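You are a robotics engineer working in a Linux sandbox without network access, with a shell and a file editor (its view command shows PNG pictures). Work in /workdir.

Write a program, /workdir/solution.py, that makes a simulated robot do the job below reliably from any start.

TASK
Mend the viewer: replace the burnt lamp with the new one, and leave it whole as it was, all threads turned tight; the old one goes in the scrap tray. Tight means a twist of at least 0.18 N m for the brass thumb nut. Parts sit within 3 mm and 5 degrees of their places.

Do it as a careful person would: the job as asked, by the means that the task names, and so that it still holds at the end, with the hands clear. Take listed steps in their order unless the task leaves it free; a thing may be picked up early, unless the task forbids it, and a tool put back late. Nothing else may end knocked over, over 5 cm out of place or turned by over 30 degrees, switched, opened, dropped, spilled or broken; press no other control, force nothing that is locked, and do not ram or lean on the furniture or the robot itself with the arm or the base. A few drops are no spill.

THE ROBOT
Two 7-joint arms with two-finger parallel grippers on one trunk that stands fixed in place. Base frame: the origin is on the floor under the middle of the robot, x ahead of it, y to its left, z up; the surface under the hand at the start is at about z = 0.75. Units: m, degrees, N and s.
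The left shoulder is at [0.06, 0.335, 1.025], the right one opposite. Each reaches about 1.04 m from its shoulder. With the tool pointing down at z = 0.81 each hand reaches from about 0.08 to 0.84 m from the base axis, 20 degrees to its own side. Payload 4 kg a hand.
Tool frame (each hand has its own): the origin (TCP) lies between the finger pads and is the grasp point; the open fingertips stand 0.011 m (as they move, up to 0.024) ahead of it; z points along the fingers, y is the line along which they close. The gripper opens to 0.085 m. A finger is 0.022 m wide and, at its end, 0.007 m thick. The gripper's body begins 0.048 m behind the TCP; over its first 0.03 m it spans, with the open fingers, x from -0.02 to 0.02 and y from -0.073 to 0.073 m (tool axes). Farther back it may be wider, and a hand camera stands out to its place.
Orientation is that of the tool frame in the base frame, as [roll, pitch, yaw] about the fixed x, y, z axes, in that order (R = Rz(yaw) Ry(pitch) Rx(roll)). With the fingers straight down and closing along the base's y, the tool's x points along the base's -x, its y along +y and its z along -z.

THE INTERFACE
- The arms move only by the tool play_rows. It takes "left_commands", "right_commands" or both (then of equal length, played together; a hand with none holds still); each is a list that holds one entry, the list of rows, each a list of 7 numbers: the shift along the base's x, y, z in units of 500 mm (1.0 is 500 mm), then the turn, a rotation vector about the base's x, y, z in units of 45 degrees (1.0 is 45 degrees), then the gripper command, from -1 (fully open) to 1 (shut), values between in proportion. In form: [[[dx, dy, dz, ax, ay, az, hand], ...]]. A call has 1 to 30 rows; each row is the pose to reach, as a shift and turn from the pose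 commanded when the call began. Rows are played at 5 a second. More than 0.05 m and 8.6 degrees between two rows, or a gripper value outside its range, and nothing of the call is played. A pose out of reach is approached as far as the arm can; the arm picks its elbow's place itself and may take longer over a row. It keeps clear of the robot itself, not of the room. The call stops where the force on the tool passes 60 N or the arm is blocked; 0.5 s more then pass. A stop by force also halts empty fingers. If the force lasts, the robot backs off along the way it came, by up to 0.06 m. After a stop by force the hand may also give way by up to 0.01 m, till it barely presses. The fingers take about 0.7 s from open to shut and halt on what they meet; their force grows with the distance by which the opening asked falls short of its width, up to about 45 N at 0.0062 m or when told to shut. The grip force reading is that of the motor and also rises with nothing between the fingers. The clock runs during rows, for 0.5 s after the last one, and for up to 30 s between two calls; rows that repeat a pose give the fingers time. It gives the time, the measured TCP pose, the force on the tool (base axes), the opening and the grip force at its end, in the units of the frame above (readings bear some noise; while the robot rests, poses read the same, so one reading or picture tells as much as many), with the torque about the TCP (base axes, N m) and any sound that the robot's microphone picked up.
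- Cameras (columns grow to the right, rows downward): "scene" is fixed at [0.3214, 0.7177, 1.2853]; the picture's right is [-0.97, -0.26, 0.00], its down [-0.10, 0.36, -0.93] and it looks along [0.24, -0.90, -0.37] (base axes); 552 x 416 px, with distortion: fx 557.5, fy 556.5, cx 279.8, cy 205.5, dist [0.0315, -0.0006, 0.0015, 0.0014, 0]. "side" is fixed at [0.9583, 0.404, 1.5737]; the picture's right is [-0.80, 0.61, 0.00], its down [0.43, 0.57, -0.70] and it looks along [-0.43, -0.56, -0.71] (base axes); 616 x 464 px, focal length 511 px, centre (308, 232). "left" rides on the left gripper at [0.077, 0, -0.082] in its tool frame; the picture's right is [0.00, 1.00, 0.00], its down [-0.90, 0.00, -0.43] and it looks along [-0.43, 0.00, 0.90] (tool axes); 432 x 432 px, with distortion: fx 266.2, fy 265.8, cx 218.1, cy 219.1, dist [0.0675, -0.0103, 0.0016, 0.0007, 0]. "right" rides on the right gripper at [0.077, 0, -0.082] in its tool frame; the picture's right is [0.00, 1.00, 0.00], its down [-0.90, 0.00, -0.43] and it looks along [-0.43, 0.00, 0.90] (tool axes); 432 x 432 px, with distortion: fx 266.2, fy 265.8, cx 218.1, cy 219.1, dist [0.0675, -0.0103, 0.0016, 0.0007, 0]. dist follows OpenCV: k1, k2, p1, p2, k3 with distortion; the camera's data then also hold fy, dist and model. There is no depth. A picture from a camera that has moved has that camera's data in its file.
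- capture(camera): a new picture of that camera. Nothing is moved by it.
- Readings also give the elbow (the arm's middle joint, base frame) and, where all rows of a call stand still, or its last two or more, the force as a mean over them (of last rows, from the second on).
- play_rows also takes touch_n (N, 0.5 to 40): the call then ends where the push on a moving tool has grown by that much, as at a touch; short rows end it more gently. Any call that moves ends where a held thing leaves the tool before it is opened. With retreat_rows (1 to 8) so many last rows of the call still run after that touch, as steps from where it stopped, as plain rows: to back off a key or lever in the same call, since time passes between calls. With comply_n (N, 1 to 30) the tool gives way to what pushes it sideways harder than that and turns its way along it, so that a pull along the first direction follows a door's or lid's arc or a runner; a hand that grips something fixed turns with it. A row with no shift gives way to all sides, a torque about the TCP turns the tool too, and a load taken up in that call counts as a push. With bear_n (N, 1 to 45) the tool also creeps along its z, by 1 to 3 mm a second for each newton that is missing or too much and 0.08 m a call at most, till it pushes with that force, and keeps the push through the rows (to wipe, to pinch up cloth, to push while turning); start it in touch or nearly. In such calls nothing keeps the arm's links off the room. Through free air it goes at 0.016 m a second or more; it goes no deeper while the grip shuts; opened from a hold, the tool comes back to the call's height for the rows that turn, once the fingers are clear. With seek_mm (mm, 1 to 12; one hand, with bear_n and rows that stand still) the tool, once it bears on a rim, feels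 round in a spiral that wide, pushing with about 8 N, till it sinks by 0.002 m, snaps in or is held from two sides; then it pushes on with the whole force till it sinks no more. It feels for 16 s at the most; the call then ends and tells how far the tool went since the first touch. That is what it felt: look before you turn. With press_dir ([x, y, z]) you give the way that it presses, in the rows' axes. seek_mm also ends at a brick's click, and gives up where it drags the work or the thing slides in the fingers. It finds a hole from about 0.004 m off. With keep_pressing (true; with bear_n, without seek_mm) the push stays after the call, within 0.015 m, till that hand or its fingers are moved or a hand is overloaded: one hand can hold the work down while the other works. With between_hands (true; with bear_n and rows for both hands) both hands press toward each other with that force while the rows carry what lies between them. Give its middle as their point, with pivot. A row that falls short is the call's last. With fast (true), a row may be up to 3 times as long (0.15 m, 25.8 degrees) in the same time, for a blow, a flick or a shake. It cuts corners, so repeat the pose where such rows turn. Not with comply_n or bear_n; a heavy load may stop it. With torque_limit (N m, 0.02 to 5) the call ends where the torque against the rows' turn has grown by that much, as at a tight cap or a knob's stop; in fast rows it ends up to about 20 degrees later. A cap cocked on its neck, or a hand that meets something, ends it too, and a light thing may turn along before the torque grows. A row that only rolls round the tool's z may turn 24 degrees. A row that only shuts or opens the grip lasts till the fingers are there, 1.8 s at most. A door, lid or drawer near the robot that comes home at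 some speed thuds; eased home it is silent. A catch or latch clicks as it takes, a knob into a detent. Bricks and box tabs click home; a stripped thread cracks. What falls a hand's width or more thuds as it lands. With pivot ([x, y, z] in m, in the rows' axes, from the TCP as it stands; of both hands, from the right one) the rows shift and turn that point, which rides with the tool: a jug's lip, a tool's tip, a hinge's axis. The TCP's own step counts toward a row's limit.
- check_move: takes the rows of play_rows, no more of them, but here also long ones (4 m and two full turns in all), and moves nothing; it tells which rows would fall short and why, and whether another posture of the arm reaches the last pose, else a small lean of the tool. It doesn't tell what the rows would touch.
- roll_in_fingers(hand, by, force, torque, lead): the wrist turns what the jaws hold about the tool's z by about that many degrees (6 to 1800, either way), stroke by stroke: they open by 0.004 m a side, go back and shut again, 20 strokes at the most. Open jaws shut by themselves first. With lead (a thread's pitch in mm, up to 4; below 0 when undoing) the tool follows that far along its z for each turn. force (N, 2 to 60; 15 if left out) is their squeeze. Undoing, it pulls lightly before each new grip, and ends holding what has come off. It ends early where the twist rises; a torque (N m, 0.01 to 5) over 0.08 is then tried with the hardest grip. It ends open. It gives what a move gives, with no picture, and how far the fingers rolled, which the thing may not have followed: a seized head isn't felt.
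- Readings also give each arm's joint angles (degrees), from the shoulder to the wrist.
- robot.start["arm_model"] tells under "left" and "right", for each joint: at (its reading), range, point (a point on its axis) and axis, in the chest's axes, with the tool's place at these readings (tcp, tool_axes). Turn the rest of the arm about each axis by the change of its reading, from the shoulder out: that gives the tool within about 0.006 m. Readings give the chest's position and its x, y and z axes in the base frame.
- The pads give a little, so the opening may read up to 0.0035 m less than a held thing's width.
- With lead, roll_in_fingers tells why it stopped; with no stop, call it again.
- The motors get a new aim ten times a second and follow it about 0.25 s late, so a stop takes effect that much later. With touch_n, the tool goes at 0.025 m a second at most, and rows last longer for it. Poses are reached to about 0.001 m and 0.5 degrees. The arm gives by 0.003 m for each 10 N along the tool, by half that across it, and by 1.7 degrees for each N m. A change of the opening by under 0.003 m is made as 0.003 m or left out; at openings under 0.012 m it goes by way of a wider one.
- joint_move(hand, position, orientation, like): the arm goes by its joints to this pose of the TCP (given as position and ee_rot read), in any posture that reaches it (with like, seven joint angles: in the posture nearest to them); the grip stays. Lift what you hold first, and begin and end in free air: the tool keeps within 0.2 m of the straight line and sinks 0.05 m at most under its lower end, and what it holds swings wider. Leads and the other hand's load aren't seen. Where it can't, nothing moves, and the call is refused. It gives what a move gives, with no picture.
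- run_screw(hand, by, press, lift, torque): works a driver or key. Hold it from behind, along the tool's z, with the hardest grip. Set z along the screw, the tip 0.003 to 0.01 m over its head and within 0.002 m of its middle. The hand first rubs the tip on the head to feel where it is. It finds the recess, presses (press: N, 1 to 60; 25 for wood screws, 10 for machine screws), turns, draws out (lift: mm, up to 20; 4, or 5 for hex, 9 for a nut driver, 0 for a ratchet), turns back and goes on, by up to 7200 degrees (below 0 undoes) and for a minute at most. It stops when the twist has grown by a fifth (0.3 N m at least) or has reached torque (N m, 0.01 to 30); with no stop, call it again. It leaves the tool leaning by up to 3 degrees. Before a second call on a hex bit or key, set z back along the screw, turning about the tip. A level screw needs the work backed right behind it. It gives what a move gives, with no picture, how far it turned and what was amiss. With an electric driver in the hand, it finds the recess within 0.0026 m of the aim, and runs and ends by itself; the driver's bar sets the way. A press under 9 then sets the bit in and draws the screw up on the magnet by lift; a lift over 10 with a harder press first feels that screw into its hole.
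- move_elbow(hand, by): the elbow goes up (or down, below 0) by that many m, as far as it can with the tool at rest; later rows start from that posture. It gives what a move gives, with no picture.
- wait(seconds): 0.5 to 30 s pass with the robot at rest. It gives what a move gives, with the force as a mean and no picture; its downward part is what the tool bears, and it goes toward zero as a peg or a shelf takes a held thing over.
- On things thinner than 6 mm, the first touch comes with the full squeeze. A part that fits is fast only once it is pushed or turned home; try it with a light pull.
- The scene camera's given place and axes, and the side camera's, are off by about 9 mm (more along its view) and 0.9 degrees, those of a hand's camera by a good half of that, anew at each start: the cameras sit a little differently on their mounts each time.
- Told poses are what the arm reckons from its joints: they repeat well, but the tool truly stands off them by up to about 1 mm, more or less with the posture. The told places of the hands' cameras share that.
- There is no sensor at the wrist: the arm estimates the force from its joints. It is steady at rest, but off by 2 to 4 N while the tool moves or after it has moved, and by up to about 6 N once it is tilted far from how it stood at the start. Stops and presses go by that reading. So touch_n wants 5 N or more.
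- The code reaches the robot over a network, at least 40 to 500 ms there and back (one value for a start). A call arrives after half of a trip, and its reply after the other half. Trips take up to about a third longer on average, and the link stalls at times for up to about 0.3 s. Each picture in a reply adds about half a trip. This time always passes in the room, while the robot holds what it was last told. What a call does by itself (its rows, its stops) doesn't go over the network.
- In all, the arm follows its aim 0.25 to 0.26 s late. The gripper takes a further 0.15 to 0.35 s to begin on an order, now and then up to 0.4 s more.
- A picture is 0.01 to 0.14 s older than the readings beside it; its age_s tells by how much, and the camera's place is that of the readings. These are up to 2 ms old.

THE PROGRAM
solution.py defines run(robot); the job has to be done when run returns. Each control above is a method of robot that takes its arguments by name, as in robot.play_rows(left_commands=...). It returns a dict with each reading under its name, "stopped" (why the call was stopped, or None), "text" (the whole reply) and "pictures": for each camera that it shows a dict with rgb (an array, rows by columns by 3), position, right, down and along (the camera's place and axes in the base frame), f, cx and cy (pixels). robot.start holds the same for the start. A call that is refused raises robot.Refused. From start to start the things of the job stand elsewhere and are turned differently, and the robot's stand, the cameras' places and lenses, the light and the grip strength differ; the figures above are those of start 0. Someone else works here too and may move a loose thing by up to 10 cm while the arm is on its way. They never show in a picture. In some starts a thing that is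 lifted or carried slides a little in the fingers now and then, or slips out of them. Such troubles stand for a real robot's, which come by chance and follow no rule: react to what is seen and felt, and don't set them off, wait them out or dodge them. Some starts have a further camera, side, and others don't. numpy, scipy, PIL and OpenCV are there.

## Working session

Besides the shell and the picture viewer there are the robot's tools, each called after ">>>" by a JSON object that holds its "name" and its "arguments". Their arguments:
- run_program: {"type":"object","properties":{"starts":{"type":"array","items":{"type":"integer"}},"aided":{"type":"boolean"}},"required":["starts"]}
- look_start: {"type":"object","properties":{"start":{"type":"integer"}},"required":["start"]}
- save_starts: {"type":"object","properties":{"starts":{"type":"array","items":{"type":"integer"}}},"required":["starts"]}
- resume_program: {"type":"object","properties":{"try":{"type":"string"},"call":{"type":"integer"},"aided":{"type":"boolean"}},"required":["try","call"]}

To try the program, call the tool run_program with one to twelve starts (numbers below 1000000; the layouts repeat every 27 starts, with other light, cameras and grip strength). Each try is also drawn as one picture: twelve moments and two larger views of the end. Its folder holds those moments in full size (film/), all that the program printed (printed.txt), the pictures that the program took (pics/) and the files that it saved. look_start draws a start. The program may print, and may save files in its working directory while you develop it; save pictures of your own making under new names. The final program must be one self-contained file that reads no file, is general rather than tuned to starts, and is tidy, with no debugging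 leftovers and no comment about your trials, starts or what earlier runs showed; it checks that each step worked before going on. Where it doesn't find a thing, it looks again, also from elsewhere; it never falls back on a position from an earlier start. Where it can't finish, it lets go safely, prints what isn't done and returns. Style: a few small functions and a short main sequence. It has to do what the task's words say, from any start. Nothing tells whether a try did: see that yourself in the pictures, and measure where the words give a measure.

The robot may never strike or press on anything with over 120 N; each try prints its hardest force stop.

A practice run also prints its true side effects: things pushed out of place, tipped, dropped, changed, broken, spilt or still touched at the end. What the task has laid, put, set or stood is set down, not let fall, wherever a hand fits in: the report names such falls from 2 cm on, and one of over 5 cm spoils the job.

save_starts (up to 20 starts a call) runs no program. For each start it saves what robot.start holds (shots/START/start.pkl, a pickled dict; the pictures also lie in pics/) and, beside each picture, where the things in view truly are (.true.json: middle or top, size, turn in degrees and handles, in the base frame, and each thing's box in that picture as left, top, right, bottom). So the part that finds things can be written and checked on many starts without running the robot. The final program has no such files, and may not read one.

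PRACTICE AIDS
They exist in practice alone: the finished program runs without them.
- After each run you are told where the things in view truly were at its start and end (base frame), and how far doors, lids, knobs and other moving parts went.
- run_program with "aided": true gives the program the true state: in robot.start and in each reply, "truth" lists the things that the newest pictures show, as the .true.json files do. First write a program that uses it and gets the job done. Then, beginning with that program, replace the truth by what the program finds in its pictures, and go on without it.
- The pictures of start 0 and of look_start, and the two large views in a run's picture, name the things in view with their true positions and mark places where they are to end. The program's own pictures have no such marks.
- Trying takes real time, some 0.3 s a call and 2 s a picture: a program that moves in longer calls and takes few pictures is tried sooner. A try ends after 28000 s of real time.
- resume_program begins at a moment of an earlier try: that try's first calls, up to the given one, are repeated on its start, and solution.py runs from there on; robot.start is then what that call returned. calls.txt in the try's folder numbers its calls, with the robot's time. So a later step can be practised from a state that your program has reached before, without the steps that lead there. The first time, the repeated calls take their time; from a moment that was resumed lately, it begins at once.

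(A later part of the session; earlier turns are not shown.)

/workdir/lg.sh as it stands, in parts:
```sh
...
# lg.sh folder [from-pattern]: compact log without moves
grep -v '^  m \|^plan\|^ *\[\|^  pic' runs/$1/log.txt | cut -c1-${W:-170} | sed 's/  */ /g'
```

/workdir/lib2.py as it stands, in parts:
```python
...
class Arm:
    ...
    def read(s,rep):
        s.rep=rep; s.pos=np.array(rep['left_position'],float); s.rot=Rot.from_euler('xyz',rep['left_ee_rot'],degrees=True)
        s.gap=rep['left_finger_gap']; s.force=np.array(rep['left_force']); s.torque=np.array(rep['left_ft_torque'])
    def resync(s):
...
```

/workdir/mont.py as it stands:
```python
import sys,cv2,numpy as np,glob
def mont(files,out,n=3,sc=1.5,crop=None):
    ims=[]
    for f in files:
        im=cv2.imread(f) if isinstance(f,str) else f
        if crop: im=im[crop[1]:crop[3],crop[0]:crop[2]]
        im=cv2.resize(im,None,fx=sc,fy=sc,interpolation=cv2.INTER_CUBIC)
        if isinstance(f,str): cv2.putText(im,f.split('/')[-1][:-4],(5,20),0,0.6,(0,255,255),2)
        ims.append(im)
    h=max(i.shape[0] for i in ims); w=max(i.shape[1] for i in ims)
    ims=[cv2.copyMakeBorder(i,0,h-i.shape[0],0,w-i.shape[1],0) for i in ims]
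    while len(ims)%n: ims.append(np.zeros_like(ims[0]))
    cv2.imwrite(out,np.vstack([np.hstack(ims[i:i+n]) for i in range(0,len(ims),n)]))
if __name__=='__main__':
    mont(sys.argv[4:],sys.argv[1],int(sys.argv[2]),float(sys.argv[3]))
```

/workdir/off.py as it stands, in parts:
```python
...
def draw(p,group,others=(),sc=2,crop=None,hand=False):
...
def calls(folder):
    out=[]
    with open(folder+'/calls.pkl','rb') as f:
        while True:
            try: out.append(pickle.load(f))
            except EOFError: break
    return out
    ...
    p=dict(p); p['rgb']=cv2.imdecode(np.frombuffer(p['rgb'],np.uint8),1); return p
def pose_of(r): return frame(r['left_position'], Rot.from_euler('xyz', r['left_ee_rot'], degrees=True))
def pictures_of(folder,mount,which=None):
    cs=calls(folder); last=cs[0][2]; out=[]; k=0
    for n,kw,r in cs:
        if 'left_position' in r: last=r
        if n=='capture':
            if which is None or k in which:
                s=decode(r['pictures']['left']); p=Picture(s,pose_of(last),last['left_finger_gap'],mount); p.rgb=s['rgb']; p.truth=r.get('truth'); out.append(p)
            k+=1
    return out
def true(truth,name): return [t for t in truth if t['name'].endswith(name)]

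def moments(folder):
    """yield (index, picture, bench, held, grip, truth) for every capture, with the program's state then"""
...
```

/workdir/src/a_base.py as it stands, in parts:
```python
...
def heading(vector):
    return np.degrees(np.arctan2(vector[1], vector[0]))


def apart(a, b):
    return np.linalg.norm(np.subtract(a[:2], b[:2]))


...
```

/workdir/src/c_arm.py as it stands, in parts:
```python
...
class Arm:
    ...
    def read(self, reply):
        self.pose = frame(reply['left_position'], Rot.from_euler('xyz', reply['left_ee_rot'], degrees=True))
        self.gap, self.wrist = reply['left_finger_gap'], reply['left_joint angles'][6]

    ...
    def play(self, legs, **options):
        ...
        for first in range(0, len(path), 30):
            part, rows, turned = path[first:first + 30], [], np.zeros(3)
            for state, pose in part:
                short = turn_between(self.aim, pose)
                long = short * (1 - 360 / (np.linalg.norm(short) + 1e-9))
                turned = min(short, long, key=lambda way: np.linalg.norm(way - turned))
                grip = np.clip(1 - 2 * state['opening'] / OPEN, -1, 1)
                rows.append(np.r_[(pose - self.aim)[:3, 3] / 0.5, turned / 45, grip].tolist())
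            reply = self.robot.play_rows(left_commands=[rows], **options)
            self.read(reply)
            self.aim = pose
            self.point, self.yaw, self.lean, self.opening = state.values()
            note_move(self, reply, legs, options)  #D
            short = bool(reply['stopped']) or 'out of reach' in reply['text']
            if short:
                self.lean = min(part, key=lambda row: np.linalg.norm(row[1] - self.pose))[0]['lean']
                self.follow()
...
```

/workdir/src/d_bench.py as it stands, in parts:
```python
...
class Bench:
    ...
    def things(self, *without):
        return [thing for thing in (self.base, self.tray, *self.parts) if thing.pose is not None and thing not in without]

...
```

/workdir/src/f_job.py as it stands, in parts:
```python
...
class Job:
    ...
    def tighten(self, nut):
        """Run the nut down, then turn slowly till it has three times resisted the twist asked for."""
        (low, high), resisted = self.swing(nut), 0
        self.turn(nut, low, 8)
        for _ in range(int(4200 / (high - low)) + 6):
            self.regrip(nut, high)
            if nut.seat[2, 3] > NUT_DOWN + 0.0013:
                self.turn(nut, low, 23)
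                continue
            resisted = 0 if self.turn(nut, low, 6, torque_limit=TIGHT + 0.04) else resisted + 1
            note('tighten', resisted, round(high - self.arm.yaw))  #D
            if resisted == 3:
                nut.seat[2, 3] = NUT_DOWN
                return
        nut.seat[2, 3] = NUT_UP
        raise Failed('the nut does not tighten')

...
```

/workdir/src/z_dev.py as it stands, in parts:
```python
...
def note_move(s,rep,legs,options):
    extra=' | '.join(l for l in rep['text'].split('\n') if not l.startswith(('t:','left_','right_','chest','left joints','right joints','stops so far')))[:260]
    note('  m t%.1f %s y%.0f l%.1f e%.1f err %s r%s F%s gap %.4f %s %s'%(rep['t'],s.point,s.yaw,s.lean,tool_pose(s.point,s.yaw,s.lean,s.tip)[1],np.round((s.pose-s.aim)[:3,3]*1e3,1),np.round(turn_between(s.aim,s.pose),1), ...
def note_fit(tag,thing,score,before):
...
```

>>> {"name": "run_program", "arguments": {"starts": [54,55,56,57,85,59,60,61,62,63,64,65], "aided": true}}

```text
start 54: the program ran to its end; ended at 996 s after 531 calls; force stops 0; side effects: none; picture: runs/014_start54/film.png
truly, at the start (base frame, m): viewer base middle [0.482, -0.01, 0.821], turned -60.0 degrees; lamp middle [0.593, -0.215, 0.763], turned 90.0 degrees; white diffuser middle [0.482, -0.01, 0.79], turned -60.0 degrees; stage plate middle [0.482, -0.01, 0.814], turned -60.0 degrees; camera bridge middle [0.482, -0.01, 0.901], turned -60.0 degrees; black spacer sleeve middle [0.447, 0.051, 0.845], turned -60.0 degrees; black spacer sleeve middle [0.517, -0.07, 0.845], turned -60.0 degrees; brass thumb nut middle [0.447, 0.051, 0.889], turned -60.0 degrees; brass thumb nut middle [0.518, -0.07, 0.889], turned -60.0 degrees; scrap tray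 top [0.73, -0.007, 0.753], turned -44.0 degrees
truly, at the end (base frame, m): viewer base middle [0.482, -0.009, 0.821], turned -60.0 degrees; lamp middle [0.482, -0.009, 0.785], turned 79.0 degrees; white diffuser middle [0.482, -0.01, 0.79], turned -83.0 degrees; stage plate middle [0.482, -0.009, 0.814], turned -60.0 degrees; camera bridge middle [0.483, -0.009, 0.901], turned -60.0 degrees; black spacer sleeve middle [0.447, 0.051, 0.845], turned -52.0 degrees; black spacer sleeve middle [0.518, -0.069, 0.845], turned -68.0 degrees; brass thumb nut middle [0.447, 0.051, 0.89], turned 99.0 degrees; brass thumb nut middle [0.518, -0.07, 0.889], turned 81.0 degrees; burnt lamp middle [0.731, -0.006, 0.766], turned 58.0 degrees; scrap tray top [0.73, -0.007, 0.753], turned -44.0 degrees; scrap tray middle [0.73, -0.007, 0.77], turned 136.0 degrees
Starting over: the fingers missed the new lamp.

start 55: the program ran to its end; ended at 983 s after 492 calls; force stops 0; side effects: none; picture: runs/014_start55/film.png
truly, at the start (base frame, m): viewer base middle [0.728, 0.144, 0.821], turned -102.0 degrees; lamp middle [0.489, 0.106, 0.763], turned 128.0 degrees; white diffuser middle [0.728, 0.144, 0.79], turned -102.0 degrees; stage plate middle [0.728, 0.144, 0.814], turned -102.0 degrees; camera bridge middle [0.728, 0.144, 0.901], turned -102.0 degrees; black spacer sleeve middle [0.742, 0.213, 0.845], turned -102.0 degrees; black spacer sleeve middle [0.713, 0.076, 0.845], turned -102.0 degrees; brass thumb nut middle [0.742, 0.213, 0.889], turned -102.0 degrees; brass thumb nut middle [0.713, 0.076, 0.889], turned -102.0 degrees; scrap tray top [0.66, -0.135, 0.753], turned -133.0 degrees; scrap tray middle [0.66, -0.135, 0.77], turned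 47.0 degrees
truly, at the end (base frame, m): viewer base middle [0.728, 0.144, 0.821], turned -102.0 degrees; lamp middle [0.727, 0.144, 0.785], turned 125.0 degrees; white diffuser middle [0.728, 0.145, 0.79], turned -100.0 degrees; stage plate middle [0.728, 0.145, 0.815], turned -102.0 degrees; camera bridge middle [0.727, 0.143, 0.902], turned -102.0 degrees; black spacer sleeve middle [0.742, 0.213, 0.848], turned -102.0 degrees; black spacer sleeve middle [0.713, 0.076, 0.843], turned -87.0 degrees; brass thumb nut middle [0.742, 0.213, 0.893], turned 76.0 degrees; brass thumb nut middle [0.713, 0.076, 0.888], turned -127.0 degrees; burnt lamp middle [0.66, -0.137, 0.766], turned -94.0 degrees; scrap tray top [0.66, -0.135, 0.753], turned -133.0 degrees; leaflet middle [1.014, 0.066, 0.883], turned -94.0 degrees; yellow catch cup middle [0.705, 0.485, 0.771], turned -90.0 degrees; red catch cup middle [0.795, 0.485, 0.771], turned -90.0 degrees; green catch cup middle [0.615, 0.485, 0.771], turned -90.0 degrees

start 56: the program ran to its end; ended at 1069 s after 549 calls; force stops 0; side effects: none; picture: runs/014_start56/film.png
truly, at the start (base frame, m): viewer base middle [0.642, 0.112, 0.821], turned -43.0 degrees; lamp middle [0.671, -0.107, 0.763], turned -168.0 degrees; white diffuser middle [0.642, 0.112, 0.79], turned -43.0 degrees; stage plate middle [0.642, 0.112, 0.814], turned -43.0 degrees; camera bridge middle [0.642, 0.112, 0.901], turned -43.0 degrees; black spacer sleeve middle [0.591, 0.16, 0.845], turned -43.0 degrees; black spacer sleeve middle [0.693, 0.064, 0.845], turned -43.0 degrees; brass thumb nut middle [0.591, 0.16, 0.889], turned -43.0 degrees; brass thumb nut middle [0.693, 0.064, 0.889], turned -43.0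 degrees; scrap tray top [0.57, -0.215, 0.753], turned 90.0 degrees
truly, at the end (base frame, m): viewer base middle [0.642, 0.112, 0.821], turned -43.0 degrees; lamp middle [0.642, 0.112, 0.785], turned -168.0 degrees; white diffuser middle [0.642, 0.112, 0.79], turned 15.0 degrees; stage plate middle [0.641, 0.113, 0.815], turned -43.0 degrees; camera bridge middle [0.643, 0.111, 0.902], turned -44.0 degrees; black spacer sleeve middle [0.591, 0.16, 0.849], turned -44.0 degrees; black spacer sleeve middle [0.693, 0.064, 0.843], turned -56.0 degrees; brass thumb nut middle [0.591, 0.16, 0.894], turned -47.0 degrees; brass thumb nut middle [0.693, 0.064, 0.888], turned 104.0 degrees; burnt lamp middle [0.57, -0.215, 0.766], turned -39.0 degrees; scrap tray top [0.57, -0.215, 0.753], turned 90.0 degrees
Starting over: the nut does not go into its place.

start 57: the program ran to its end; ended at 1097 s after 507 calls; force stops 0; side effects: none; picture: runs/014_start57/film.png
truly, at the start (base frame, m): viewer base middle [0.561, 0.024, 0.821], turned -165.0 degrees; lamp middle [0.643, 0.178, 0.763], turned 99.0 degrees; white diffuser middle [0.561, 0.024, 0.79], turned -165.0 degrees; stage plate middle [0.561, 0.024, 0.814], turned -165.0 degrees; camera bridge middle [0.561, 0.024, 0.901], turned -165.0 degrees; black spacer sleeve middle [0.628, 0.042, 0.845], turned -165.0 degrees; black spacer sleeve middle [0.493, 0.005, 0.845], turned -165.0 degrees; brass thumb nut middle [0.628, 0.042, 0.889], turned -165.0 degrees; brass thumb nut middle [0.493, 0.005, 0.889], turned -165.0 degrees; scrap tray top [0.52, -0.215, 0.753], turned 90.0 degrees
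truly, at the end (base frame, m): viewer base middle [0.561, 0.024, 0.821], turned -165.0 degrees; lamp middle [0.561, 0.023, 0.785], turned 97.0 degrees; white diffuser middle [0.561, 0.024, 0.79], turned -95.0 degrees; stage plate middle [0.561, 0.024, 0.815], turned -165.0 degrees; camera bridge middle [0.559, 0.023, 0.902], turned -165.0 degrees; black spacer sleeve middle [0.628, 0.042, 0.849], turned -168.0 degrees; black spacer sleeve middle [0.493, 0.006, 0.843], turned -173.0 degrees; brass thumb nut middle [0.628, 0.042, 0.894], turned 104.0 degrees; brass thumb nut middle [0.493, 0.006, 0.888], turned 59.0 degrees; burnt lamp middle [0.52, -0.216, 0.766], turned -168.0 degrees; scrap tray top [0.52, -0.215, 0.753], turned 90.0 degrees; leaflet middle [0.858, -0.081, 0.883], turned -73.0 degrees; scrap tray middle [0.52, -0.215, 0.77], turned -90.0 degrees
Starting over: the part slipped out of the fingers.
Starting over: the diffuser is not where it should be.

start 85: the program ran to its end; ended at 1319 s after 608 calls; force stops 0; side effects: none; picture: runs/014_start85/film.png
truly, at the start (base frame, m): viewer base middle [0.664, -0.021, 0.821], turned -171.0 degrees; lamp middle [0.76, 0.163, 0.763], turned 111.0 degrees; white diffuser middle [0.664, -0.021, 0.79], turned -171.0 degrees; stage plate middle [0.664, -0.021, 0.814], turned -171.0 degrees; camera bridge middle [0.664, -0.021, 0.901], turned -171.0 degrees; black spacer sleeve middle [0.733, -0.01, 0.845], turned -171.0 degrees; black spacer sleeve middle [0.594, -0.031, 0.845], turned -171.0 degrees; brass thumb nut middle [0.733, -0.01, 0.889], turned -171.0 degrees; brass thumb nut middle [0.594, -0.031, 0.889], turned -171.0 degrees; scrap tray top [0.57, -0.265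, 0.753], turned 90.0 degrees
truly, at the end (base frame, m): viewer base middle [0.663, -0.021, 0.821], turned -171.0 degrees; lamp middle [0.664, -0.021, 0.785], turned 109.0 degrees; white diffuser middle [0.664, -0.021, 0.79], turned 171.0 degrees; stage plate middle [0.664, -0.02, 0.815], turned -171.0 degrees; camera bridge middle [0.662, -0.021, 0.902], turned -171.0 degrees; black spacer sleeve middle [0.733, -0.01, 0.849], turned 166.0 degrees; black spacer sleeve middle [0.594, -0.032, 0.843], turned -172.0 degrees; brass thumb nut middle [0.733, -0.01, 0.894], turned 35.0 degrees; brass thumb nut middle [0.594, -0.032, 0.888], turned 9.0 degrees; burnt lamp middle [0.57, -0.265, 0.766], turned 169.0 degrees; scrap tray top [0.57, -0.265, 0.753], turned 90.0 degrees; leaflet middle [0.931, 0.053, 0.883], turned -87.0 degrees; scrap tray middle [0.57, -0.265, 0.77], turned -90.0 degrees

start 59: the program ran to its end; ended at 1375 s after 549 calls; force stops 0; side effects: none; picture: runs/014_start59/film.png
truly, at the start (base frame, m): viewer base middle [0.672, -0.025, 0.821], turned -109.0 degrees; lamp middle [0.548, -0.014, 0.763], turned -68.0 degrees; white diffuser middle [0.672, -0.025, 0.79], turned -109.0 degrees; stage plate middle [0.672, -0.025, 0.814], turned -109.0 degrees; camera bridge middle [0.672, -0.025, 0.901], turned -109.0 degrees; black spacer sleeve middle [0.695, 0.042, 0.845], turned -109.0 degrees; black spacer sleeve middle [0.65, -0.091, 0.845], turned -109.0 degrees; brass thumb nut middle [0.695, 0.042, 0.889], turned -109.0 degrees; brass thumb nut middle [0.65, -0.091, 0.889], turned -109.0 degrees; scrap tray top [0.523, -0.156, 0.753], turned -87.0 degrees; scrap tray middle [0.523, -0.156, 0.77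], turned 93.0 degrees
truly, at the end (base frame, m): viewer base middle [0.672, -0.025, 0.821], turned -109.0 degrees; lamp middle [0.671, -0.024, 0.785], turned -63.0 degrees; white diffuser middle [0.672, -0.025, 0.79], turned -117.0 degrees; stage plate middle [0.672, -0.024, 0.815], turned -109.0 degrees; camera bridge middle [0.672, -0.026, 0.902], turned -109.0 degrees; black spacer sleeve middle [0.694, 0.042, 0.849], turned -112.0 degrees; black spacer sleeve middle [0.649, -0.091, 0.843], turned -87.0 degrees; brass thumb nut middle [0.694, 0.042, 0.894], turned 69.0 degrees; brass thumb nut middle [0.649, -0.091, 0.888], turned 115.0 degrees; burnt lamp middle [0.524, -0.157, 0.766], turned -110.0 degrees; scrap tray top [0.523, -0.156, 0.753], turned -87.0 degrees; leaflet middle [0.864, -0.093, 0.883], turned -88.0 degrees; scrap tray middle [0.523, -0.156, 0.77], turned 93.0 degrees
Starting over: the bridge is not where it should be.

start 60: the program ran to its end; ended at 932 s after 482 calls; force stops 0; side effects: none; picture: runs/014_start60/film.png
truly, at the start (base frame, m): viewer base middle [0.583, 0.149, 0.821], turned -81.0 degrees; lamp middle [0.426, 0.109, 0.763], turned -47.0 degrees; white diffuser middle [0.583, 0.149, 0.79], turned -81.0 degrees; stage plate middle [0.583, 0.149, 0.814], turned -81.0 degrees; camera bridge middle [0.583, 0.149, 0.901], turned -81.0 degrees; black spacer sleeve middle [0.572, 0.218, 0.845], turned -81.0 degrees; black spacer sleeve middle [0.593, 0.08, 0.845], turned -81.0 degrees; brass thumb nut middle [0.572, 0.218, 0.889], turned -81.0 degrees; brass thumb nut middle [0.593, 0.08, 0.889], turned -81.0 degrees; scrap tray top [0.602, -0.117, 0.753], turned 82.0 degrees; scrap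 tray middle [0.602, -0.117, 0.77], turned -98.0 degrees
truly, at the end (base frame, m): viewer base middle [0.582, 0.149, 0.821], turned -81.0 degrees; lamp middle [0.582, 0.149, 0.785], turned -35.0 degrees; white diffuser middle [0.582, 0.149, 0.79], turned -73.0 degrees; stage plate middle [0.582, 0.149, 0.814], turned -81.0 degrees; camera bridge middle [0.583, 0.148, 0.901], turned -82.0 degrees; black spacer sleeve middle [0.572, 0.218, 0.846], turned -72.0 degrees; black spacer sleeve middle [0.593, 0.08, 0.844], turned -82.0 degrees; brass thumb nut middle [0.572, 0.218, 0.891], turned -14.0 degrees; brass thumb nut middle [0.593, 0.08, 0.889], turned -83.0 degrees; burnt lamp middle [0.603, -0.119, 0.766], turned -87.0 degrees; scrap tray top [0.602, -0.117, 0.753], turned 82.0 degrees

start 61: the program ran to its end; ended at 483 s after 221 calls; force stops 0; side effects: none; picture: runs/014_start61/film.png
truly, at the start (base frame, m): viewer base middle [0.552, 0.067, 0.821], turned -81.0 degrees; lamp middle [0.741, 0.07, 0.763], turned 169.0 degrees; white diffuser middle [0.552, 0.067, 0.79], turned -81.0 degrees; stage plate middle [0.552, 0.067, 0.814], turned -81.0 degrees; camera bridge middle [0.552, 0.067, 0.901], turned -81.0 degrees; black spacer sleeve middle [0.541, 0.136, 0.845], turned -81.0 degrees; black spacer sleeve middle [0.564, -0.002, 0.845], turned -81.0 degrees; brass thumb nut middle [0.541, 0.136, 0.889], turned -81.0 degrees; brass thumb nut middle [0.564, -0.002, 0.889], turned -81.0 degrees; scrap tray top [0.52, -0.215, 0.753], turned 90.0 degrees
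truly, at the end (base frame, m): viewer base middle [0.552, 0.067, 0.821], turned -81.0 degrees; lamp middle [0.741, 0.07, 0.763], turned 169.0 degrees; white diffuser middle [0.389, 0.251, 0.768], turned -86.0 degrees; stage plate middle [0.675, 0.28, 0.756], turned -60.0 degrees; camera bridge middle [0.405, 0.07, 0.781], turned -90.0 degrees; black spacer sleeve middle [0.585, 0.25, 0.775], turned -74.0 degrees; black spacer sleeve middle [0.674, 0.13, 0.775], turned -77.0 degrees; brass thumb nut middle [0.494, 0.249, 0.757], turned 11.0 degrees; brass thumb nut middle [0.45, -0.08, 0.757], turned -34.0 degrees; burnt lamp middle [0.522, 0.013, 0.787], turned 12.0 degrees; scrap tray top [0.52, -0.215, 0.753], turned 90.0 degrees; scrap tray middle [0.52, -0.215, 0.77], turned -90.0 degrees
Starting over: the part slipped out of the fingers.
Starting over: there is no room to take the burnt lamp.
Starting over: there is no room to take the burnt lamp.
Starting over: there is no room to take the burnt lamp.
Starting over: there is no room to take the burnt lamp.
Starting over: there is no room to take the burnt lamp.
Starting over: there is no room to take the burnt lamp.
Starting over: there is no room to take the burnt lamp.
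Starting over: there is no room to take the burnt lamp.
Starting over: there is no room to take the burnt lamp.
Stopped, because the burnt lamp could not be set into the tray. Not done: burnt lamp into the tray, new lamp into its place, diffuser into its place, plate into its place, sleeve into its place, sleeve into its place, bridge into its place, nut into its place, nut into its place

start 62: the program ran to its end; ended at 1150 s after 505 calls; force stops 0; side effects: none; picture: runs/014_start62/film.png
truly, at the start (base frame, m): viewer base middle [0.705, 0.09, 0.821], turned -123.0 degrees; lamp middle [0.48, 0.126, 0.763], turned -12.0 degrees; white diffuser middle [0.705, 0.09, 0.79], turned -123.0 degrees; stage plate middle [0.705, 0.09, 0.814], turned -123.0 degrees; camera bridge middle [0.705, 0.09, 0.901], turned -123.0 degrees; black spacer sleeve middle [0.743, 0.149, 0.845], turned -123.0 degrees; black spacer sleeve middle [0.666, 0.031, 0.845], turned -123.0 degrees; brass thumb nut middle [0.743, 0.149, 0.889], turned -123.0 degrees; brass thumb nut middle [0.666, 0.031, 0.889], turned -123.0 degrees; scrap tray top [0.5, -0.007, 0.753], turned -30.0 degrees; scrap tray middle [0.5, -0.007, 0.77], turned 150.0 degrees
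truly, at the end (base frame, m): viewer base middle [0.705, 0.09, 0.821], turned -123.0 degrees; lamp middle [0.705, 0.09, 0.785], turned -37.0 degrees; white diffuser middle [0.705, 0.089, 0.79], turned -163.0 degrees; stage plate middle [0.705, 0.09, 0.815], turned -123.0 degrees; camera bridge middle [0.704, 0.089, 0.902], turned -123.0 degrees; black spacer sleeve middle [0.742, 0.149, 0.848], turned -126.0 degrees; black spacer sleeve middle [0.667, 0.031, 0.843], turned -122.0 degrees; brass thumb nut middle [0.742, 0.149, 0.893], turned -1.0 degrees; brass thumb nut middle [0.667, 0.031, 0.888], turned -152.0 degrees; burnt lamp middle [0.501, -0.006, 0.766], turned -125.0 degrees; scrap tray top [0.5, -0.007, 0.753], turned -30.0 degrees; leaflet middle [0.918, 0.05, 0.883], turned -87.0 degrees; scrap tray middle [0.5, -0.007, 0.77], turned 150.0 degrees
Starting over: the diffuser is not where it should be.

start 63: the program ran to its end; ended at 974 s after 514 calls; force stops 0; side effects: none; picture: runs/014_start63/film.png
truly, at the start (base frame, m): viewer base middle [0.627, 0.128, 0.821], turned -45.0 degrees; lamp middle [0.575, 0.295, 0.763], turned 22.0 degrees; white diffuser middle [0.627, 0.128, 0.79], turned -45.0 degrees; stage plate middle [0.627, 0.128, 0.814], turned -45.0 degrees; camera bridge middle [0.627, 0.128, 0.901], turned -45.0 degrees; black spacer sleeve middle [0.577, 0.177, 0.845], turned -45.0 degrees; black spacer sleeve middle [0.677, 0.079, 0.845], turned -45.0 degrees; brass thumb nut middle [0.577, 0.177, 0.889], turned -45.0 degrees; brass thumb nut middle [0.677, 0.079, 0.889], turned -45.0 degrees; scrap tray top [0.598, -0.134, 0.753], turned -134.0 degrees
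truly, at the end (base frame, m): viewer base middle [0.627, 0.128, 0.821], turned -44.0 degrees; lamp middle [0.627, 0.127, 0.785], turned 21.0 degrees; white diffuser middle [0.627, 0.128, 0.79], turned -43.0 degrees; stage plate middle [0.626, 0.128, 0.815], turned -44.0 degrees; camera bridge middle [0.628, 0.127, 0.902], turned -45.0 degrees; black spacer sleeve middle [0.577, 0.177, 0.849], turned -38.0 degrees; black spacer sleeve middle [0.677, 0.079, 0.843], turned -49.0 degrees; brass thumb nut middle [0.577, 0.177, 0.894], turned -137.0 degrees; brass thumb nut middle [0.677, 0.079, 0.888], turned -179.0 degrees; burnt lamp middle [0.6, -0.135, 0.766], turned -44.0 degrees; scrap tray top [0.598, -0.134, 0.753], turned -134.0 degrees; leaflet middle [0.897, 0.05, 0.883], turned -76.0 degrees; scrap tray middle [0.598, -0.134, 0.77], turned 46.0 degrees; green catch cup middle [0.565, 0.485, 0.771], turned -90.0 degrees; yellow catch cup middle [0.655, 0.485, 0.771], turned -90.0 degrees
Starting over: the part slipped out of the fingers.

start 64: the program ran to its end; ended at 894 s after 474 calls; force stops 0; side effects: none; picture: runs/014_start64/film.png
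truly, at the start (base frame, m): viewer base middle [0.525, 0.071, 0.821], turned -100.0 degrees; lamp middle [0.562, -0.086, 0.763], turned 131.0 degrees; white diffuser middle [0.525, 0.071, 0.79], turned -100.0 degrees; stage plate middle [0.525, 0.071, 0.814], turned -100.0 degrees; camera bridge middle [0.525, 0.071, 0.901], turned -100.0 degrees; black spacer sleeve middle [0.537, 0.14, 0.845], turned -100.0 degrees; black spacer sleeve middle [0.512, 0.002, 0.845], turned -100.0 degrees; brass thumb nut middle [0.537, 0.14, 0.889], turned -100.0 degrees; brass thumb nut middle [0.512, 0.002, 0.889], turned -100.0 degrees; scrap tray top [0.52, -0.265, 0.753], turned 90.0 degrees; scrap tray middle [0.52, -0.265, 0.77], turned -90.0 degrees
truly, at the end (base frame, m): viewer base middle [0.525, 0.071, 0.821], turned -100.0 degrees; lamp middle [0.524, 0.071, 0.785], turned 96.0 degrees; white diffuser middle [0.524, 0.071, 0.79], turned -114.0 degrees; stage plate middle [0.525, 0.07, 0.814], turned -100.0 degrees; camera bridge middle [0.525, 0.071, 0.901], turned -100.0 degrees; black spacer sleeve middle [0.537, 0.139, 0.845], turned -91.0 degrees; black spacer sleeve middle [0.512, 0.002, 0.845], turned -93.0 degrees; brass thumb nut middle [0.54, 0.264, 0.757], turned -159.0 degrees; brass thumb nut middle [0.464, -0.112, 0.765], turned 118.0 degrees; burnt lamp middle [0.521, -0.266, 0.766], turned -63.0 degrees; scrap tray top [0.52, -0.265, 0.753], turned 90.0 degrees; scrap tray middle [0.52, -0.265, 0.77], turned -90.0 degrees; leaflet middle [0.807, -0.055, 0.883], turned -93.0 degrees
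Starting over: the nut does not come off.
Starting over: the part slipped out of the fingers.
Starting over: the nut is not where it should be.
Starting over: there is no room to set down the nut.
Starting over: there is no room to set down the nut.
Starting over: there is no room to set down the nut.
Starting over: there is no room to set down the nut.
Starting over: there is no room to set down the nut.
Starting over: there is no room to set down the nut.
Starting over: there is no room to set down the nut.
Starting over: there is no room to set down the nut.
Stopped, because the nut could not be set into its place. Not done: nut into its place, nut into its place
While withdrawing: there is no room to set down the nut.
While withdrawing: the arm was stopped.

start 65: the program ran to its end; ended at 1025 s after 496 calls; force stops 0; side effects: none; picture: runs/014_start65/film.png
truly, at the start (base frame, m): viewer base middle [0.523, -0.049, 0.821], turned -80.0 degrees; lamp middle [0.589, 0.124, 0.763], turned 96.0 degrees; white diffuser middle [0.523, -0.049, 0.79], turned -80.0 degrees; stage plate middle [0.523, -0.049, 0.814], turned -80.0 degrees; camera bridge middle [0.523, -0.049, 0.901], turned -80.0 degrees; black spacer sleeve middle [0.512, 0.02, 0.845], turned -80.0 degrees; black spacer sleeve middle [0.535, -0.118, 0.845], turned -80.0 degrees; brass thumb nut middle [0.512, 0.02, 0.889], turned -80.0 degrees; brass thumb nut middle [0.535, -0.118, 0.889], turned -80.0 degrees; scrap tray top [0.693, -0.109, 0.753], turned -98.0 degrees
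truly, at the end (base frame, m): viewer base middle [0.523, -0.049, 0.821], turned -80.0 degrees; lamp middle [0.523, -0.049, 0.785], turned 79.0 degrees; white diffuser middle [0.523, -0.049, 0.79], turned -47.0 degrees; stage plate middle [0.523, -0.049, 0.815], turned -80.0 degrees; camera bridge middle [0.523, -0.051, 0.902], turned -80.0 degrees; black spacer sleeve middle [0.511, 0.02, 0.849], turned -70.0 degrees; black spacer sleeve middle [0.535, -0.118, 0.843], turned -79.0 degrees; brass thumb nut middle [0.511, 0.02, 0.894], turned -106.0 degrees; brass thumb nut middle [0.535, -0.118, 0.888], turned 151.0 degrees; burnt lamp middle [0.693, -0.111, 0.766], turned -60.0 degrees; scrap tray top [0.693, -0.109, 0.753], turned -98.0 degrees; scrap tray middle [0.693, -0.109, 0.77], turned 82.0 degrees
Starting over: the fingers missed the diffuser.
```

```bash
cd /workdir && cat > t12.py <<'E'
from off import *
import sys
for run in sys.argv[1:]:
    print(run); cs=calls('runs/'+run); on=False; line=''; tot=0; prev=None
    log=open('runs/'+run+'/log.txt').read()
    t0=float(re.findall(r'm t([\d.]+)',log[log.index('== nut into its place'):])[0])
    for n,kw,r in cs:
        if n=='capture' and prev is not None and prev['t']>t0:
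            if line: print(line); line=''; tot=0
        if 'left_position' not in r: continue
        if r['t']>t0 and n=='play_rows' and 0.02<r['left_finger_gap']<0.033 and prev['left_finger_gap']<0.033:
            d=prev['left_joint angles'][6]-r['left_joint angles'][6]
            if abs(d)>25 or 'torque_limit' in kw:
                if apart(r['left_position'],prev['left_position'])<0.02:
                    tot+=abs(d); line+=' %d%s:%.2f/%.0f'%(tot,'!' if r['stopped'] else 's' if 'torque_limit' in kw else '',r['left_ft_torque'][2],r['left_force'][2])
            elif kw.get('touch_n') and len(kw['left_commands'][0])<6: line+=' [z%.4f F%.0f%s]'%(r['left_position'][2],r['left_force'][2],'!' if r['stopped'] else '')
        prev=r
E
python3 t12.py 014_start54 014_start57 014_start60 014_start63 014_start55 014_start65
```

```text
014_start54
 [z0.9262 F-2]
 [z0.9203 F-1] 108:-0.02/3 321:-0.18/-1 539:0.06/-2 756:0.09/-1 972:-0.02/-0 1190:-0.09/-2 1408:-0.14/-2 1412!:-0.01/-1 1577s:-0.01/-0 1658s:0.00/0 1825s:-0.16/-2 1895!:0.03/-0 1907!:-0.18/-1 1928!:-0.07/-0
 [z0.9267 F-1]
 [z0.9211 F-2] 128:0.00/1 301:-0.22/-0 480:-0.01/-1 658:-0.15/0 836:-0.18/-0 1019:-0.02/-2 1200:-0.28/-1 1355s:0.13/-1 1431s:0.29/0 1433!:-0.04/-2 1434!:-0.24/-1 1446!:-0.16/-1
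014_start57
 [z0.9266 F1]
 [z0.9209 F-1] 157:0.10/2 349:-0.02/-1 552:0.24/0 750:0.07/1 953:0.01/-1 1147:0.02/1 1350:-0.07/-2 1481!:0.14/-2 1640s:0.03/2 1718s:0.07/-1 1879s:-0.05/1 1956s:0.12/-2 2120s:0.24/1 2122!:0.04/-0 2130!:-0.05/0 2293s:0.07/1 2296!:0.03/1
 [z0.9272 F0]
 [z0.9216 F1] 140:0.05/2 362:0.04/0 587:0.12/-0 812:0.28/2 1037:0.41/1 1262:0.30/2 1488:0.12/2 1512!:0.21/1 1536!:0.05/2 1538!:-0.09/-1
014_start60
 [z0.9262 F-3]
 [z0.9204 F-1] 93:-0.03/2 303:-0.02/-2 512:0.13/-2 726:-0.01/-1 939:0.13/-1 1151:0.14/-1 1363:-0.03/-2 1380!:0.04/-0 1546s:0.03/-0 1626s:-0.06/-0 1793s:-0.01/-5 1873s:0.12/-6 2017!:-0.01/-2 2020!:0.17/-2 2027!:0.00/-1
 [z0.9270 F-1]
 [z0.9211 F-0] 157:-0.08/1 184:0.00/2 373:-0.05/-1 564:0.12/-1 757:-0.01/-3 952:0.01/-3 1143:-0.05/-0 1335:0.15/-0 1336!:-0.15/-1 1337!:-0.18/-1 1338!:-0.24/-2
014_start63
 [z0.9258 F-2]
 [z0.9199 F-1] 99:0.16/2 338:0.19/-1 580:0.08/-1 818:0.10/-1 1056:0.23/-1 1294:0.10/-2 1533:0.10/-1 1625!:0.04/-1 1796s:0.17/-1 1881s:0.02/-2 2052s:0.11/-1 2097!:0.11/-1 2117!:0.31/-1 2289s:0.29/-1 2374s:0.11/-2 2429!:0.09/-2 2442!:0.16/-2 2447!:0.18/-1
 [z0.9268 F-1]
 [z0.9213 F-1] 130:0.19/-3 322:0.12/-1 515:0.18/-1 714:0.20/-2 911:0.06/-0 1107:0.21/2 1303:0.13/0 1305!:0.02/2 1307!:0.11/0 1309!:-0.10/-1
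014_start55
 [z0.9263 F-1]
 [z0.9200 F-2] 88:0.08/4 344:0.23/-0 603:0.02/-1 861:0.09/1 1120:0.05/1 1378:0.05/-0 1637:0.12/-0 1813s:0.06/0 1900s:0.17/1 2076s:0.24/1 2164s:-0.01/-2 2340s:0.25/-0 2428s:0.06/0 2452!:0.09/0 2459!:0.04/0 2466!:0.21/-1
 [z0.9274 F-2]
 [z0.9218 F-2] 172:0.16/2 430:0.04/1 689:0.07/-0 947:-0.01/-2 1205:0.23/-1 1462:0.19/0 1719:0.23/1 1725!:0.02/-0 1732!:-0.03/0 1736!:-0.03/-2
014_start65
 [z0.9271 F-1]
 [z0.9204 F0] 83:0.14/2 316:-0.10/-0 548:0.09/0 780:-0.04/2 1012:-0.09/-0 1244:0.07/0 1476:0.07/-1 1644s:0.08/-1 1728s:-0.06/-0 1897s:-0.09/1 1974!:0.04/0 2144s:0.30/2 2228s:0.06/0 2396!:-0.10/1 2400!:0.00/0 2405!:-0.01/0
 [z0.9273 F1]
 [z0.9205 F0] 104:0.04/2 300:-0.01/1 503:0.06/1 704:0.35/0 900:0.26/1 1098:0.26/0 1299:0.27/2 1301!:-0.08/1 1306!:-0.14/-0 1318!:-0.03/-1
```

```bash
cd /workdir && for s in 54 55 56 57 85 59 60 62 63 64 65; do echo "$s: $(grep -h '^nudge\|^shift' runs/014_start$s/log.txt | sort | uniq -c | tr -s ' \n' ' ') | $(grep -h '^hold' runs/014_start$s/log.txt | grep -v '\[0. 0.\]' | awk '{$1="";print}' | sed 's/ [0-9]* zero//; s/best//' | uniq | tr -s ' \n' ' ' | cut -c1-330)"; done
```

```text
54:  1 shift 1.2  |  plate 0.45 0.84 [4.5 0. ] 
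55:  2 shift 1.9  |  sleeve 0.72 0.80 [1.5 0. ] 
56:  7 nudge nut 1 shift 1.6 1 shift 2.1 1 shift 2.4  | 
57:  1 shift 1.3 1 shift 1.4 1 shift 1.8 1 shift 4.0  |  plate 0.37 0.85 [7. 0.] plate 0.33 0.81 [7.5 0. ] plate 0.37 0.86 [6.5 0. ] plate 0.27 0.64 [7. 0.] 
85:  1 shift 1.4 3 shift 1.5 1 shift 1.6 1 shift 1.7 1 shift 1.8  |  nut 0.77 0.81 [1.5 0. ] 
59:  1 shift 2.4  |  plate 0.57 0.64 [ 0. -2.] plate 0.55 0.63 [ 0. -2.] plate 0.48 0.49 [ 0. -2.] sleeve 0.59 0.64 [1.5 0. ] nut 0.70 0.84 [2. 0.] 
60:  1 shift 1.4 1 shift 1.6  | 
62:  2 nudge nut 1 shift 1.2 1 shift 2.2 1 shift 2.9  |  sleeve 0.62 0.65 [ 0. -2.] nut 0.31 0.53 [7. 0.] 
63:  1 shift 1.6 1 shift 2.3  |  burnt lamp 0.29 0.78 [14. 0.] burnt lamp 0.32 0.77 [13.5 0. ] 
64:  1 shift 1.2 2 shift 1.3 1 shift 1.6  |  nut 0.72 0.77 [1.5 0. ] 
65:  2 shift 1.6 1 shift 1.8 1 shift 2.4  |  sleeve 0.72 0.73 [ 0. -2.] 
```

```bash
cd /workdir && cat > t12.py <<'E'
from off import *
import sys
for run in sys.argv[1:]:
    print(run); cs=calls('runs/'+run); on=False; line=''; tot=0; prev=None
    log=open('runs/'+run+'/log.txt').read()
    t0=float(re.findall(r'm t([\d.]+)',log[log.index('== nut into its place'):])[0])
    for n,kw,r in cs:
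        if n=='capture' and prev is not None and prev['t']>t0:
            if line and tot>400:
                ts=true(r['truth'],'nut'); t=min(ts,key=lambda t:apart(t['centre'],prev['left_position']))
                print(line,'=> count z %.1f true %.1f'%(139-tot/360*1.25,t['centre'][2]*1e3-757.5))
            line=''; tot=0
        if 'left_position' not in r: continue
        if r['t']>t0 and n=='play_rows' and 0.02<r['left_finger_gap']<0.033 and prev['left_finger_gap']<0.033 and apart(r['left_position'],prev['left_position'])<0.02:
            want=kw['left_commands'][0][-1][5]*45
            d=heading(pose_of(r)[:3,1])-heading(pose_of(prev)[:3,1]); d=-((-d+10)%360-10)
            if abs(want)>3:
                tot-=d
                if tot>1300: line+=' %d%s'%(tot,'!' if r['stopped'] else 's' if 'torque_limit' in kw else '')
        prev=r
E
python3 t12.py 014_start{54,55,56,57,85,59,60,62,63,65}; grep -h -A1 -B1 "torque against" runs/014_start57/log.txt | head -4 | cut -c1-420
```

```text
014_start54
 1471 1742 1747! 1927s 2016s 2196s 2275! 2288! 2309! => count z 131.0 true 131.5
 1501 1771 1950s 2040s 2042! 2044! 2057! => count z 131.9 true 132.5
014_start55
 1441 1711 1891s 1981s 2161s 2251s 2431s 2520s 2544! 2552! 2560! => count z 130.1 true 130.5
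 1544 1814 1820! 1827! 1831! => count z 132.6 true 135.5
014_start56
 1455 1725 1905s 1995s 2175s 2265s 2445s 2535s 2657! 2663! 2669! => count z 129.7 true 130.5
 1484 1754 1755! 1758! 1760! => count z 132.9 true 136.5
014_start57
 1531 1802 1950! 2130s 2220s 2400s 2490s 2669s 2672! 2681! 2861s 2863! => count z 129.1 true 130.5
 1498 1767 1793! 1818! 1821! => count z 132.7 true 136.5
014_start85
 1515 1785 1965s 2056s 2235s 2326s 2505s 2595s 2616! 2618! 2625! => count z 129.9 true 130.5
 1301 1421 1540 1660 1672! 1676! 1688! => count z 133.1 true 136.5
014_start59
 1424 1564 1704 1844s 1984s 2124s 2264s 2404s 2511! 2635! 2639! => count z 129.8 true 130.5
 1543 1813 1815! 1817! 1821! => count z 132.7 true 136.5
014_start60
 1456 1726 1745! 1925s 2015s 2194s 2284s 2440! 2444! 2451! => count z 130.5 true 130.5
 1561 1831 1832! 1834! 1836! => count z 132.6 true 133.5
014_start62
 1425 1695 1875s 1965s 2145s 2235s 2415s 2505s 2549! 2563! 2577! => count z 130.0 true 130.5
 1545 1815 1816! 1819! 1823! => count z 132.7 true 135.5
014_start63
 1455 1725 1823! 2003s 2093s 2273s 2320! 2341! 2521s 2611s 2668! 2681! 2687! => count z 129.7 true 130.5
 1499 1769 1771! 1774! 1776! => count z 132.8 true 136.5
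014_start65
 1441 1711 1891s 1981s 2161s 2244! 2424s 2514s 2691! 2695! 2701! => count z 129.6 true 130.5
 1468 1738 1740! 1746! 1761! => count z 132.9 true 136.5
```

```bash
cd /workdir && for s in 54 55 56 57 85 59 60 62 63 64 65; do echo "$s: $(awk '/^==/{step=$2" "$3" "$4} /^FIT confirm/{w=$3" "$4} /^shift/{printf "[%s: %s %s] ", step, w, $2}' runs/014_start$s/log.txt)"; done; awk '/== nut into/{n++} n==2' runs/014_start56/log.txt | grep -v '^hold\|^  pic\|^plan' | cut -c1-200 | sed 's/  */ /g; s/stopped in row.*/STOP/' | sed -n '7,30p'; grep -l crack runs/014*/log.txt
```

```text
54: [new lamp into: base 0.66 1.2] 
55: [nut into its: nut 0.60 1.9] [nut into its: nut 0.68 1.9] 
56: [nut into its: nut 0.58 2.1] [nut into its: base 0.46 2.4] [nut into its: nut 0.65 1.6] 
57: [burnt lamp into: burnt lamp 1.4] [diffuser into its: base 0.70 1.3] [nut into its: base 0.53 1.8] [nut into its: nut 0.68 4.0] 
85: [nut aside : nut 0.78 1.6] [bridge aside : bridge 0.75 1.5] [sleeve aside : sleeve 0.64 1.5] [plate aside : plate 0.71 1.7] [sleeve into its: base 0.70 1.4] [nut into its: nut 0.60 1.5] [nut into its: base 0.56 1.8] 
59: [nut into its: nut 0.74 2.4] 
60: [nut into its: base 0.60 1.6] [nut into its: nut 0.64 1.4] 
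62: [nut into its: nut 0.61 2.2] [nut into its: base 0.51 2.9] [nut into its: nut 0.64 1.2] 
63: [nut into its: nut 0.63 1.6] [nut into its: nut 0.69 2.3] 
64: [new lamp into: base 0.74 1.3] [diffuser into its: base 0.73 1.6] [sleeve into its: base 0.53 1.3] [bridge into its: base 0.71 1.2] 
65: [nut into its: base 0.59 1.6] [nut into its: nut 0.60 1.8] [nut into its: base 0.45 1.6] [nut into its: nut 0.70 2.4] 
 m t877.0 [0.555 0.2805 0.782 ] y234 l0.0 e0.0 err [-0.4 -0.2 0.5] r[ 0. -0.1 0.3] F[-0.6 0.4 -2.1] gap 0.0291 
 m t880.0 [0.5893 0.1597 0.931 ] y177 l-0.0 e0.0 err [-0.4 0. 0.7] r[-0.3 -0.1 0.1] F[-1.1 0.7 -2.2] gap 0.0291 
FIT held nut 0.00 [0.5889 0.1596 0.9217] tilt 0.3 moved [0. 0. 0.] err [-1.1 0.6 1.2] tilt 1 dyaw 0.0
FIT confirm base 0.46 [0.6421 0.1121 0.75 ] tilt 0.0 moved [ 1.2 -0.3 0. ] err [ 0.1 0.1 -0.5] tilt 0 dyaw -0.3
shift 2.4
 m t881.3 [0.5893 0.1597 0.9351] y177 l-0.0 e0.0 err [0.1 0.1 0.9] r[-0.3 -0.1 0.1] F[-1.5 -0.5 -1.3] gap 0.0291 
 m t882.4 [0.5911 0.16 0.9351] y177 l-0.0 e0.0 err [ 0.3 -0.1 0.8] r[ 0.2 -0. 0.1] F[-1.8 0.4 -0.8] gap 0.0291 
 m t883.2 [0.5911 0.16 0.9351] y177 l-0.0 e0.0 err [ 0.1 -0.2 0.8] r[ 0.2 -0. 0.1] F[-1.8 0.4 -0.8] gap 0.0291 
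 m t884.9 [0.5911 0.16 0.911 ] y177 l-0.0 e0.0 err [ 0.2 -0.4 0.9] r[ 0.2 -0. 0.1] F[-0.4 0.5 0.7] gap 0.0291 {'touch_n': 10} 
FIT held nut 0.00 [0.5913 0.1597 0.9019] tilt 0.2 moved [0. 0. 0.] err [ 0.3 -0.3 1.4] tilt 1 dyaw 0.0
 m t886.1 [0.5911 0.16 0.911 ] y177 l-0.0 e0.0 err [ 0.2 -0.3 1. ] r[ 0.2 -0. 0.1] F[-0.6 0.5 0.7] gap 0.0291 
 m t887.2 [0.5911 0.16 0.905 ] y177 l-0.0 e0.0 err [-0.1 -0. 0.8] r[0.2 0.1 0.1] F[0.5 0.7 1.1] gap 0.0291 {'touch_n': 10} 
 m t889.1 [0.5911 0.16 0.897 ] y177 l-0.0 e0.0 err [-0.1 -0.5 3.4] r[ 0.2 -0. 0.1] F[-2.2 0.3 4.6] gap 0.0291 {'touch_n': 10} 
nudge nut
 m t890.3 [0.5911 0.16 0.911 ] y177 l-0.0 e0.0 err [-0.1 -0.1 1. ] r[ 0.2 -0. 0.1] F[-1.5 1.6 0. ] gap 0.0291 
FIT held nut 0.00 [0.591 0.16 0.902] tilt 0.2 moved [0. 0. 0.] err [ 0. -0. 0.5] tilt 0 dyaw 0.0
 m t891.5 [0.5911 0.16 0.911 ] y177 l-0.0 e0.0 err [-0.1 -0.1 0.8] r[ 0.2 -0. 0.1] F[-1.3 1.6 -0.4] gap 0.0291 
 m t892.5 [0.5911 0.16 0.905 ] y177 l-0.0 e0.0 err [-0.1 0.1 1. ] r[0.2 0.1 0.1] F[-0.8 0.9 0. ] gap 0.0291 {'touch_n': 10} 
 m t894.4 [0.5911 0.16 0.897 ] y177 l-0.0 e0.0 err [-0.3 -0.3 3.6] r[0.2 0.1 0.1] F[-2.5 1.1 3.7] gap 0.0291 {'touch_n': 10} 
nudge nut
 m t895.6 [0.5911 0.16 0.911 ] y177 l-0.0 e0.0 err [-0.1 -0. -0.2] r[0.2 0.1 0.1] F[-0.3 -0.3 -0.5] gap 0.0291 
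FIT held nut 0.00 [0.591 0.1601 0.9008] tilt 0.2 moved [0. 0. 0.] err [-0. 0.1 0.3] tilt 0 dyaw 0.0
 m t896.8 [0.5921 0.16 0.911 ] y177 l-0.0 e0.0 err [0.2 0.2 1.3] r[ 0.2 -0. 0.1] F[-0.8 -0.1 -1. ] gap 0.0291 
 m t897.9 [0.5921 0.16 0.905 ] y177 l-0.0 e0.0 err [-0.7 -0.1 0.4] r[0.2 0.1 0.1] F[-0.1 -0.5 0.5] gap 0.0291 {'touch_n': 10} 
```

```bash
cd /workdir && awk '/== burnt lamp/{n++} n==1' runs/014_start61/log.txt | grep -v '^  pic' | cut -c1-230 | sed 's/  */ /g; s/stopped in row.*/STOP/' | head -30; cat > t13.py <<'E'
from off import *
import sys
run=sys.argv[1]; ks=[int(a) for a in sys.argv[3:]]; ims=[]
ms=list(moments('runs/'+run))
for k in ks:
    p,b,held,grip=ms[k][2]()
    th=[t for t in b.things() if t.name==sys.argv[2]]
    ims.append(draw(p,th,b.things(*th),1.3)); print(k,[(t['centre'],t['tilt'],t['yaw']) for t in true(p.truth or [],sys.argv[2].split()[-1]) if 'centre' in t])
mont(ims,'v/a.png',min(3,len(ims)),1.0)
E
python3 t13.py 014_start61 'burnt lamp' -3 -2 -1
```

```text
== burnt lamp into the tray
plan burnt lamp into the tray (np.float64(0.01322306449647194), np.float64(151.4040015211851), 0, Grip(tip=array([0. , 0. , 0.0171]), cant=np.float64(-7.016709298534876e-15), side=np.float64(-52.357263928041846)))
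 m t449.1 [0.5522 0.0667 0.9058] y151 l0.0 e0.0 err [-0.3 -0.4 -0.5] r[ 0.1 0. -0.5] F[1.6 0.6 0.5] gap 0.0852 
FIT confirm burnt lamp 0.72 [0.5526 0.0663 0.772 ] tilt 0.0 moved [0. 0. 0.] err [ 0.6 -0.7 0. ] tilt 0 dyaw 0.0
plan burnt lamp into the tray (np.float64(0.01322306449647194), np.float64(151.4040015211851), 0, Grip(tip=array([0. , 0. , 0.0171]), cant=np.float64(-7.016709298534876e-15), side=np.float64(-52.357263928041846)))
 m t451.1 [0.5522 0.0667 0.9058] y151 l0.0 e0.0 err [-0.1 -0.4 -0. ] r[-0. -0.1 -0.6] F[0.8 1.3 1. ] gap 0.0440 
 m t456.6 [0.5522 0.0667 0.787 ] y151 l0.0 e0.0 err [ 0.1 -0.5 -0.3] r[-0. -0.1 -0.6] F[-0.3 0.9 2.2] gap 0.0440 {'touch_n': 10} 
 m t458.4 [0.5522 0.0667 0.787 ] y151 l0.0 e0.0 err [ 0.3 -0.3 0.2] r[-0. -0.2 -0.6] F[0.8 2.2 1.1] gap 0.0296 
 m t460.8 [0.5522 0.0667 0.893 ] y151 l0.0 e0.0 err [ -0.4 -0.3 -28.7] r[-0. -0.2 -0.6] F[ 0.8 1.1 -0.3] gap 0.0000 STOP
!! mishap the part slipped out of the fingers
 m t462.2 [0.5519 0.0664 0.8644] y151 l0.0 e0.0 err [ 0.1 0.1 -0.1] r[-0. -0.1 -0. ] F[ 0.5 0. -1. ] gap 0.0140 
 m t464.6 [0.5519 0.0664 1.08 ] y166 l12.0 e0.0 err [-0.3 0.1 0.1] r[-0.3 0.2 -0.1] F[-0.1 0. -1.3] gap 0.0852 
search burnt lamp None [(1.0, [0.552, 0.067, 0.772]), (0.75, [0.52, -0.003, 0.765]), (0.32, [0.807, 0.105, 0.765]), (0.21, [0.812, 0.188, 0.765]), (0.18, [0.818, 0.276, 0.765]), (0.18, [0.187, 0.428, 0.765]), (0.07, [0.199, -0.048
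 m t469.2 [0.5522 0.0667 0.9061] y196 l0.0 e0.0 err [-0.3 0. -0.5] r[ 0. -0.1 0.1] F[0.8 0.2 2.2] gap 0.0852 
 m t472.6 [0.5522 0.0667 0.899 ] y106 l0.0 e0.0 err [0.3 0. 0.1] r[ 0.1 -0.2 -0.3] F[1. 0.6 0.8] gap 0.0852 
FIT close burnt lamp 0.22 [0.5472 0.0715 0.787 ] tilt 90.0 moved [0. 0. 0.] err [36.5 52.1 0. ] tilt 90 dyaw 0.0
 m t475.0 [0.5171 0.0095 0.9058] y100 l0.0 e0.0 err [-0.1 -0.7 0.8] r[ 0. -0.2 0.1] F[0.9 1.8 1.3] gap 0.0852 
 m t478.5 [0.5171 0.0095 0.879 ] y190 l0.0 e0.0 err [ 0.1 -0.3 -0.2] r[-0.2 -0.1 0.2] F[0.9 1.2 2.8] gap 0.0852 
FIT close burnt lamp 0.39 [0.5179 0.0329 0.765 ] tilt 90.0 moved [0. 0. 0.] err [ -1.6 7.1 -22. ] tilt 90 dyaw 0.0
-3 [([0.741, 0.07, 0.763], 0, 169.0), ([0.522, 0.013, 0.787], 90, 12.0)]
-2 [([0.741, 0.07, 0.763], 0, 169.0), ([0.522, 0.013, 0.787], 90, 12.0)]
-1 [([0.741, 0.07, 0.763], 0, 169.0), ([0.522, 0.013, 0.787], 90, 12.0)]
```

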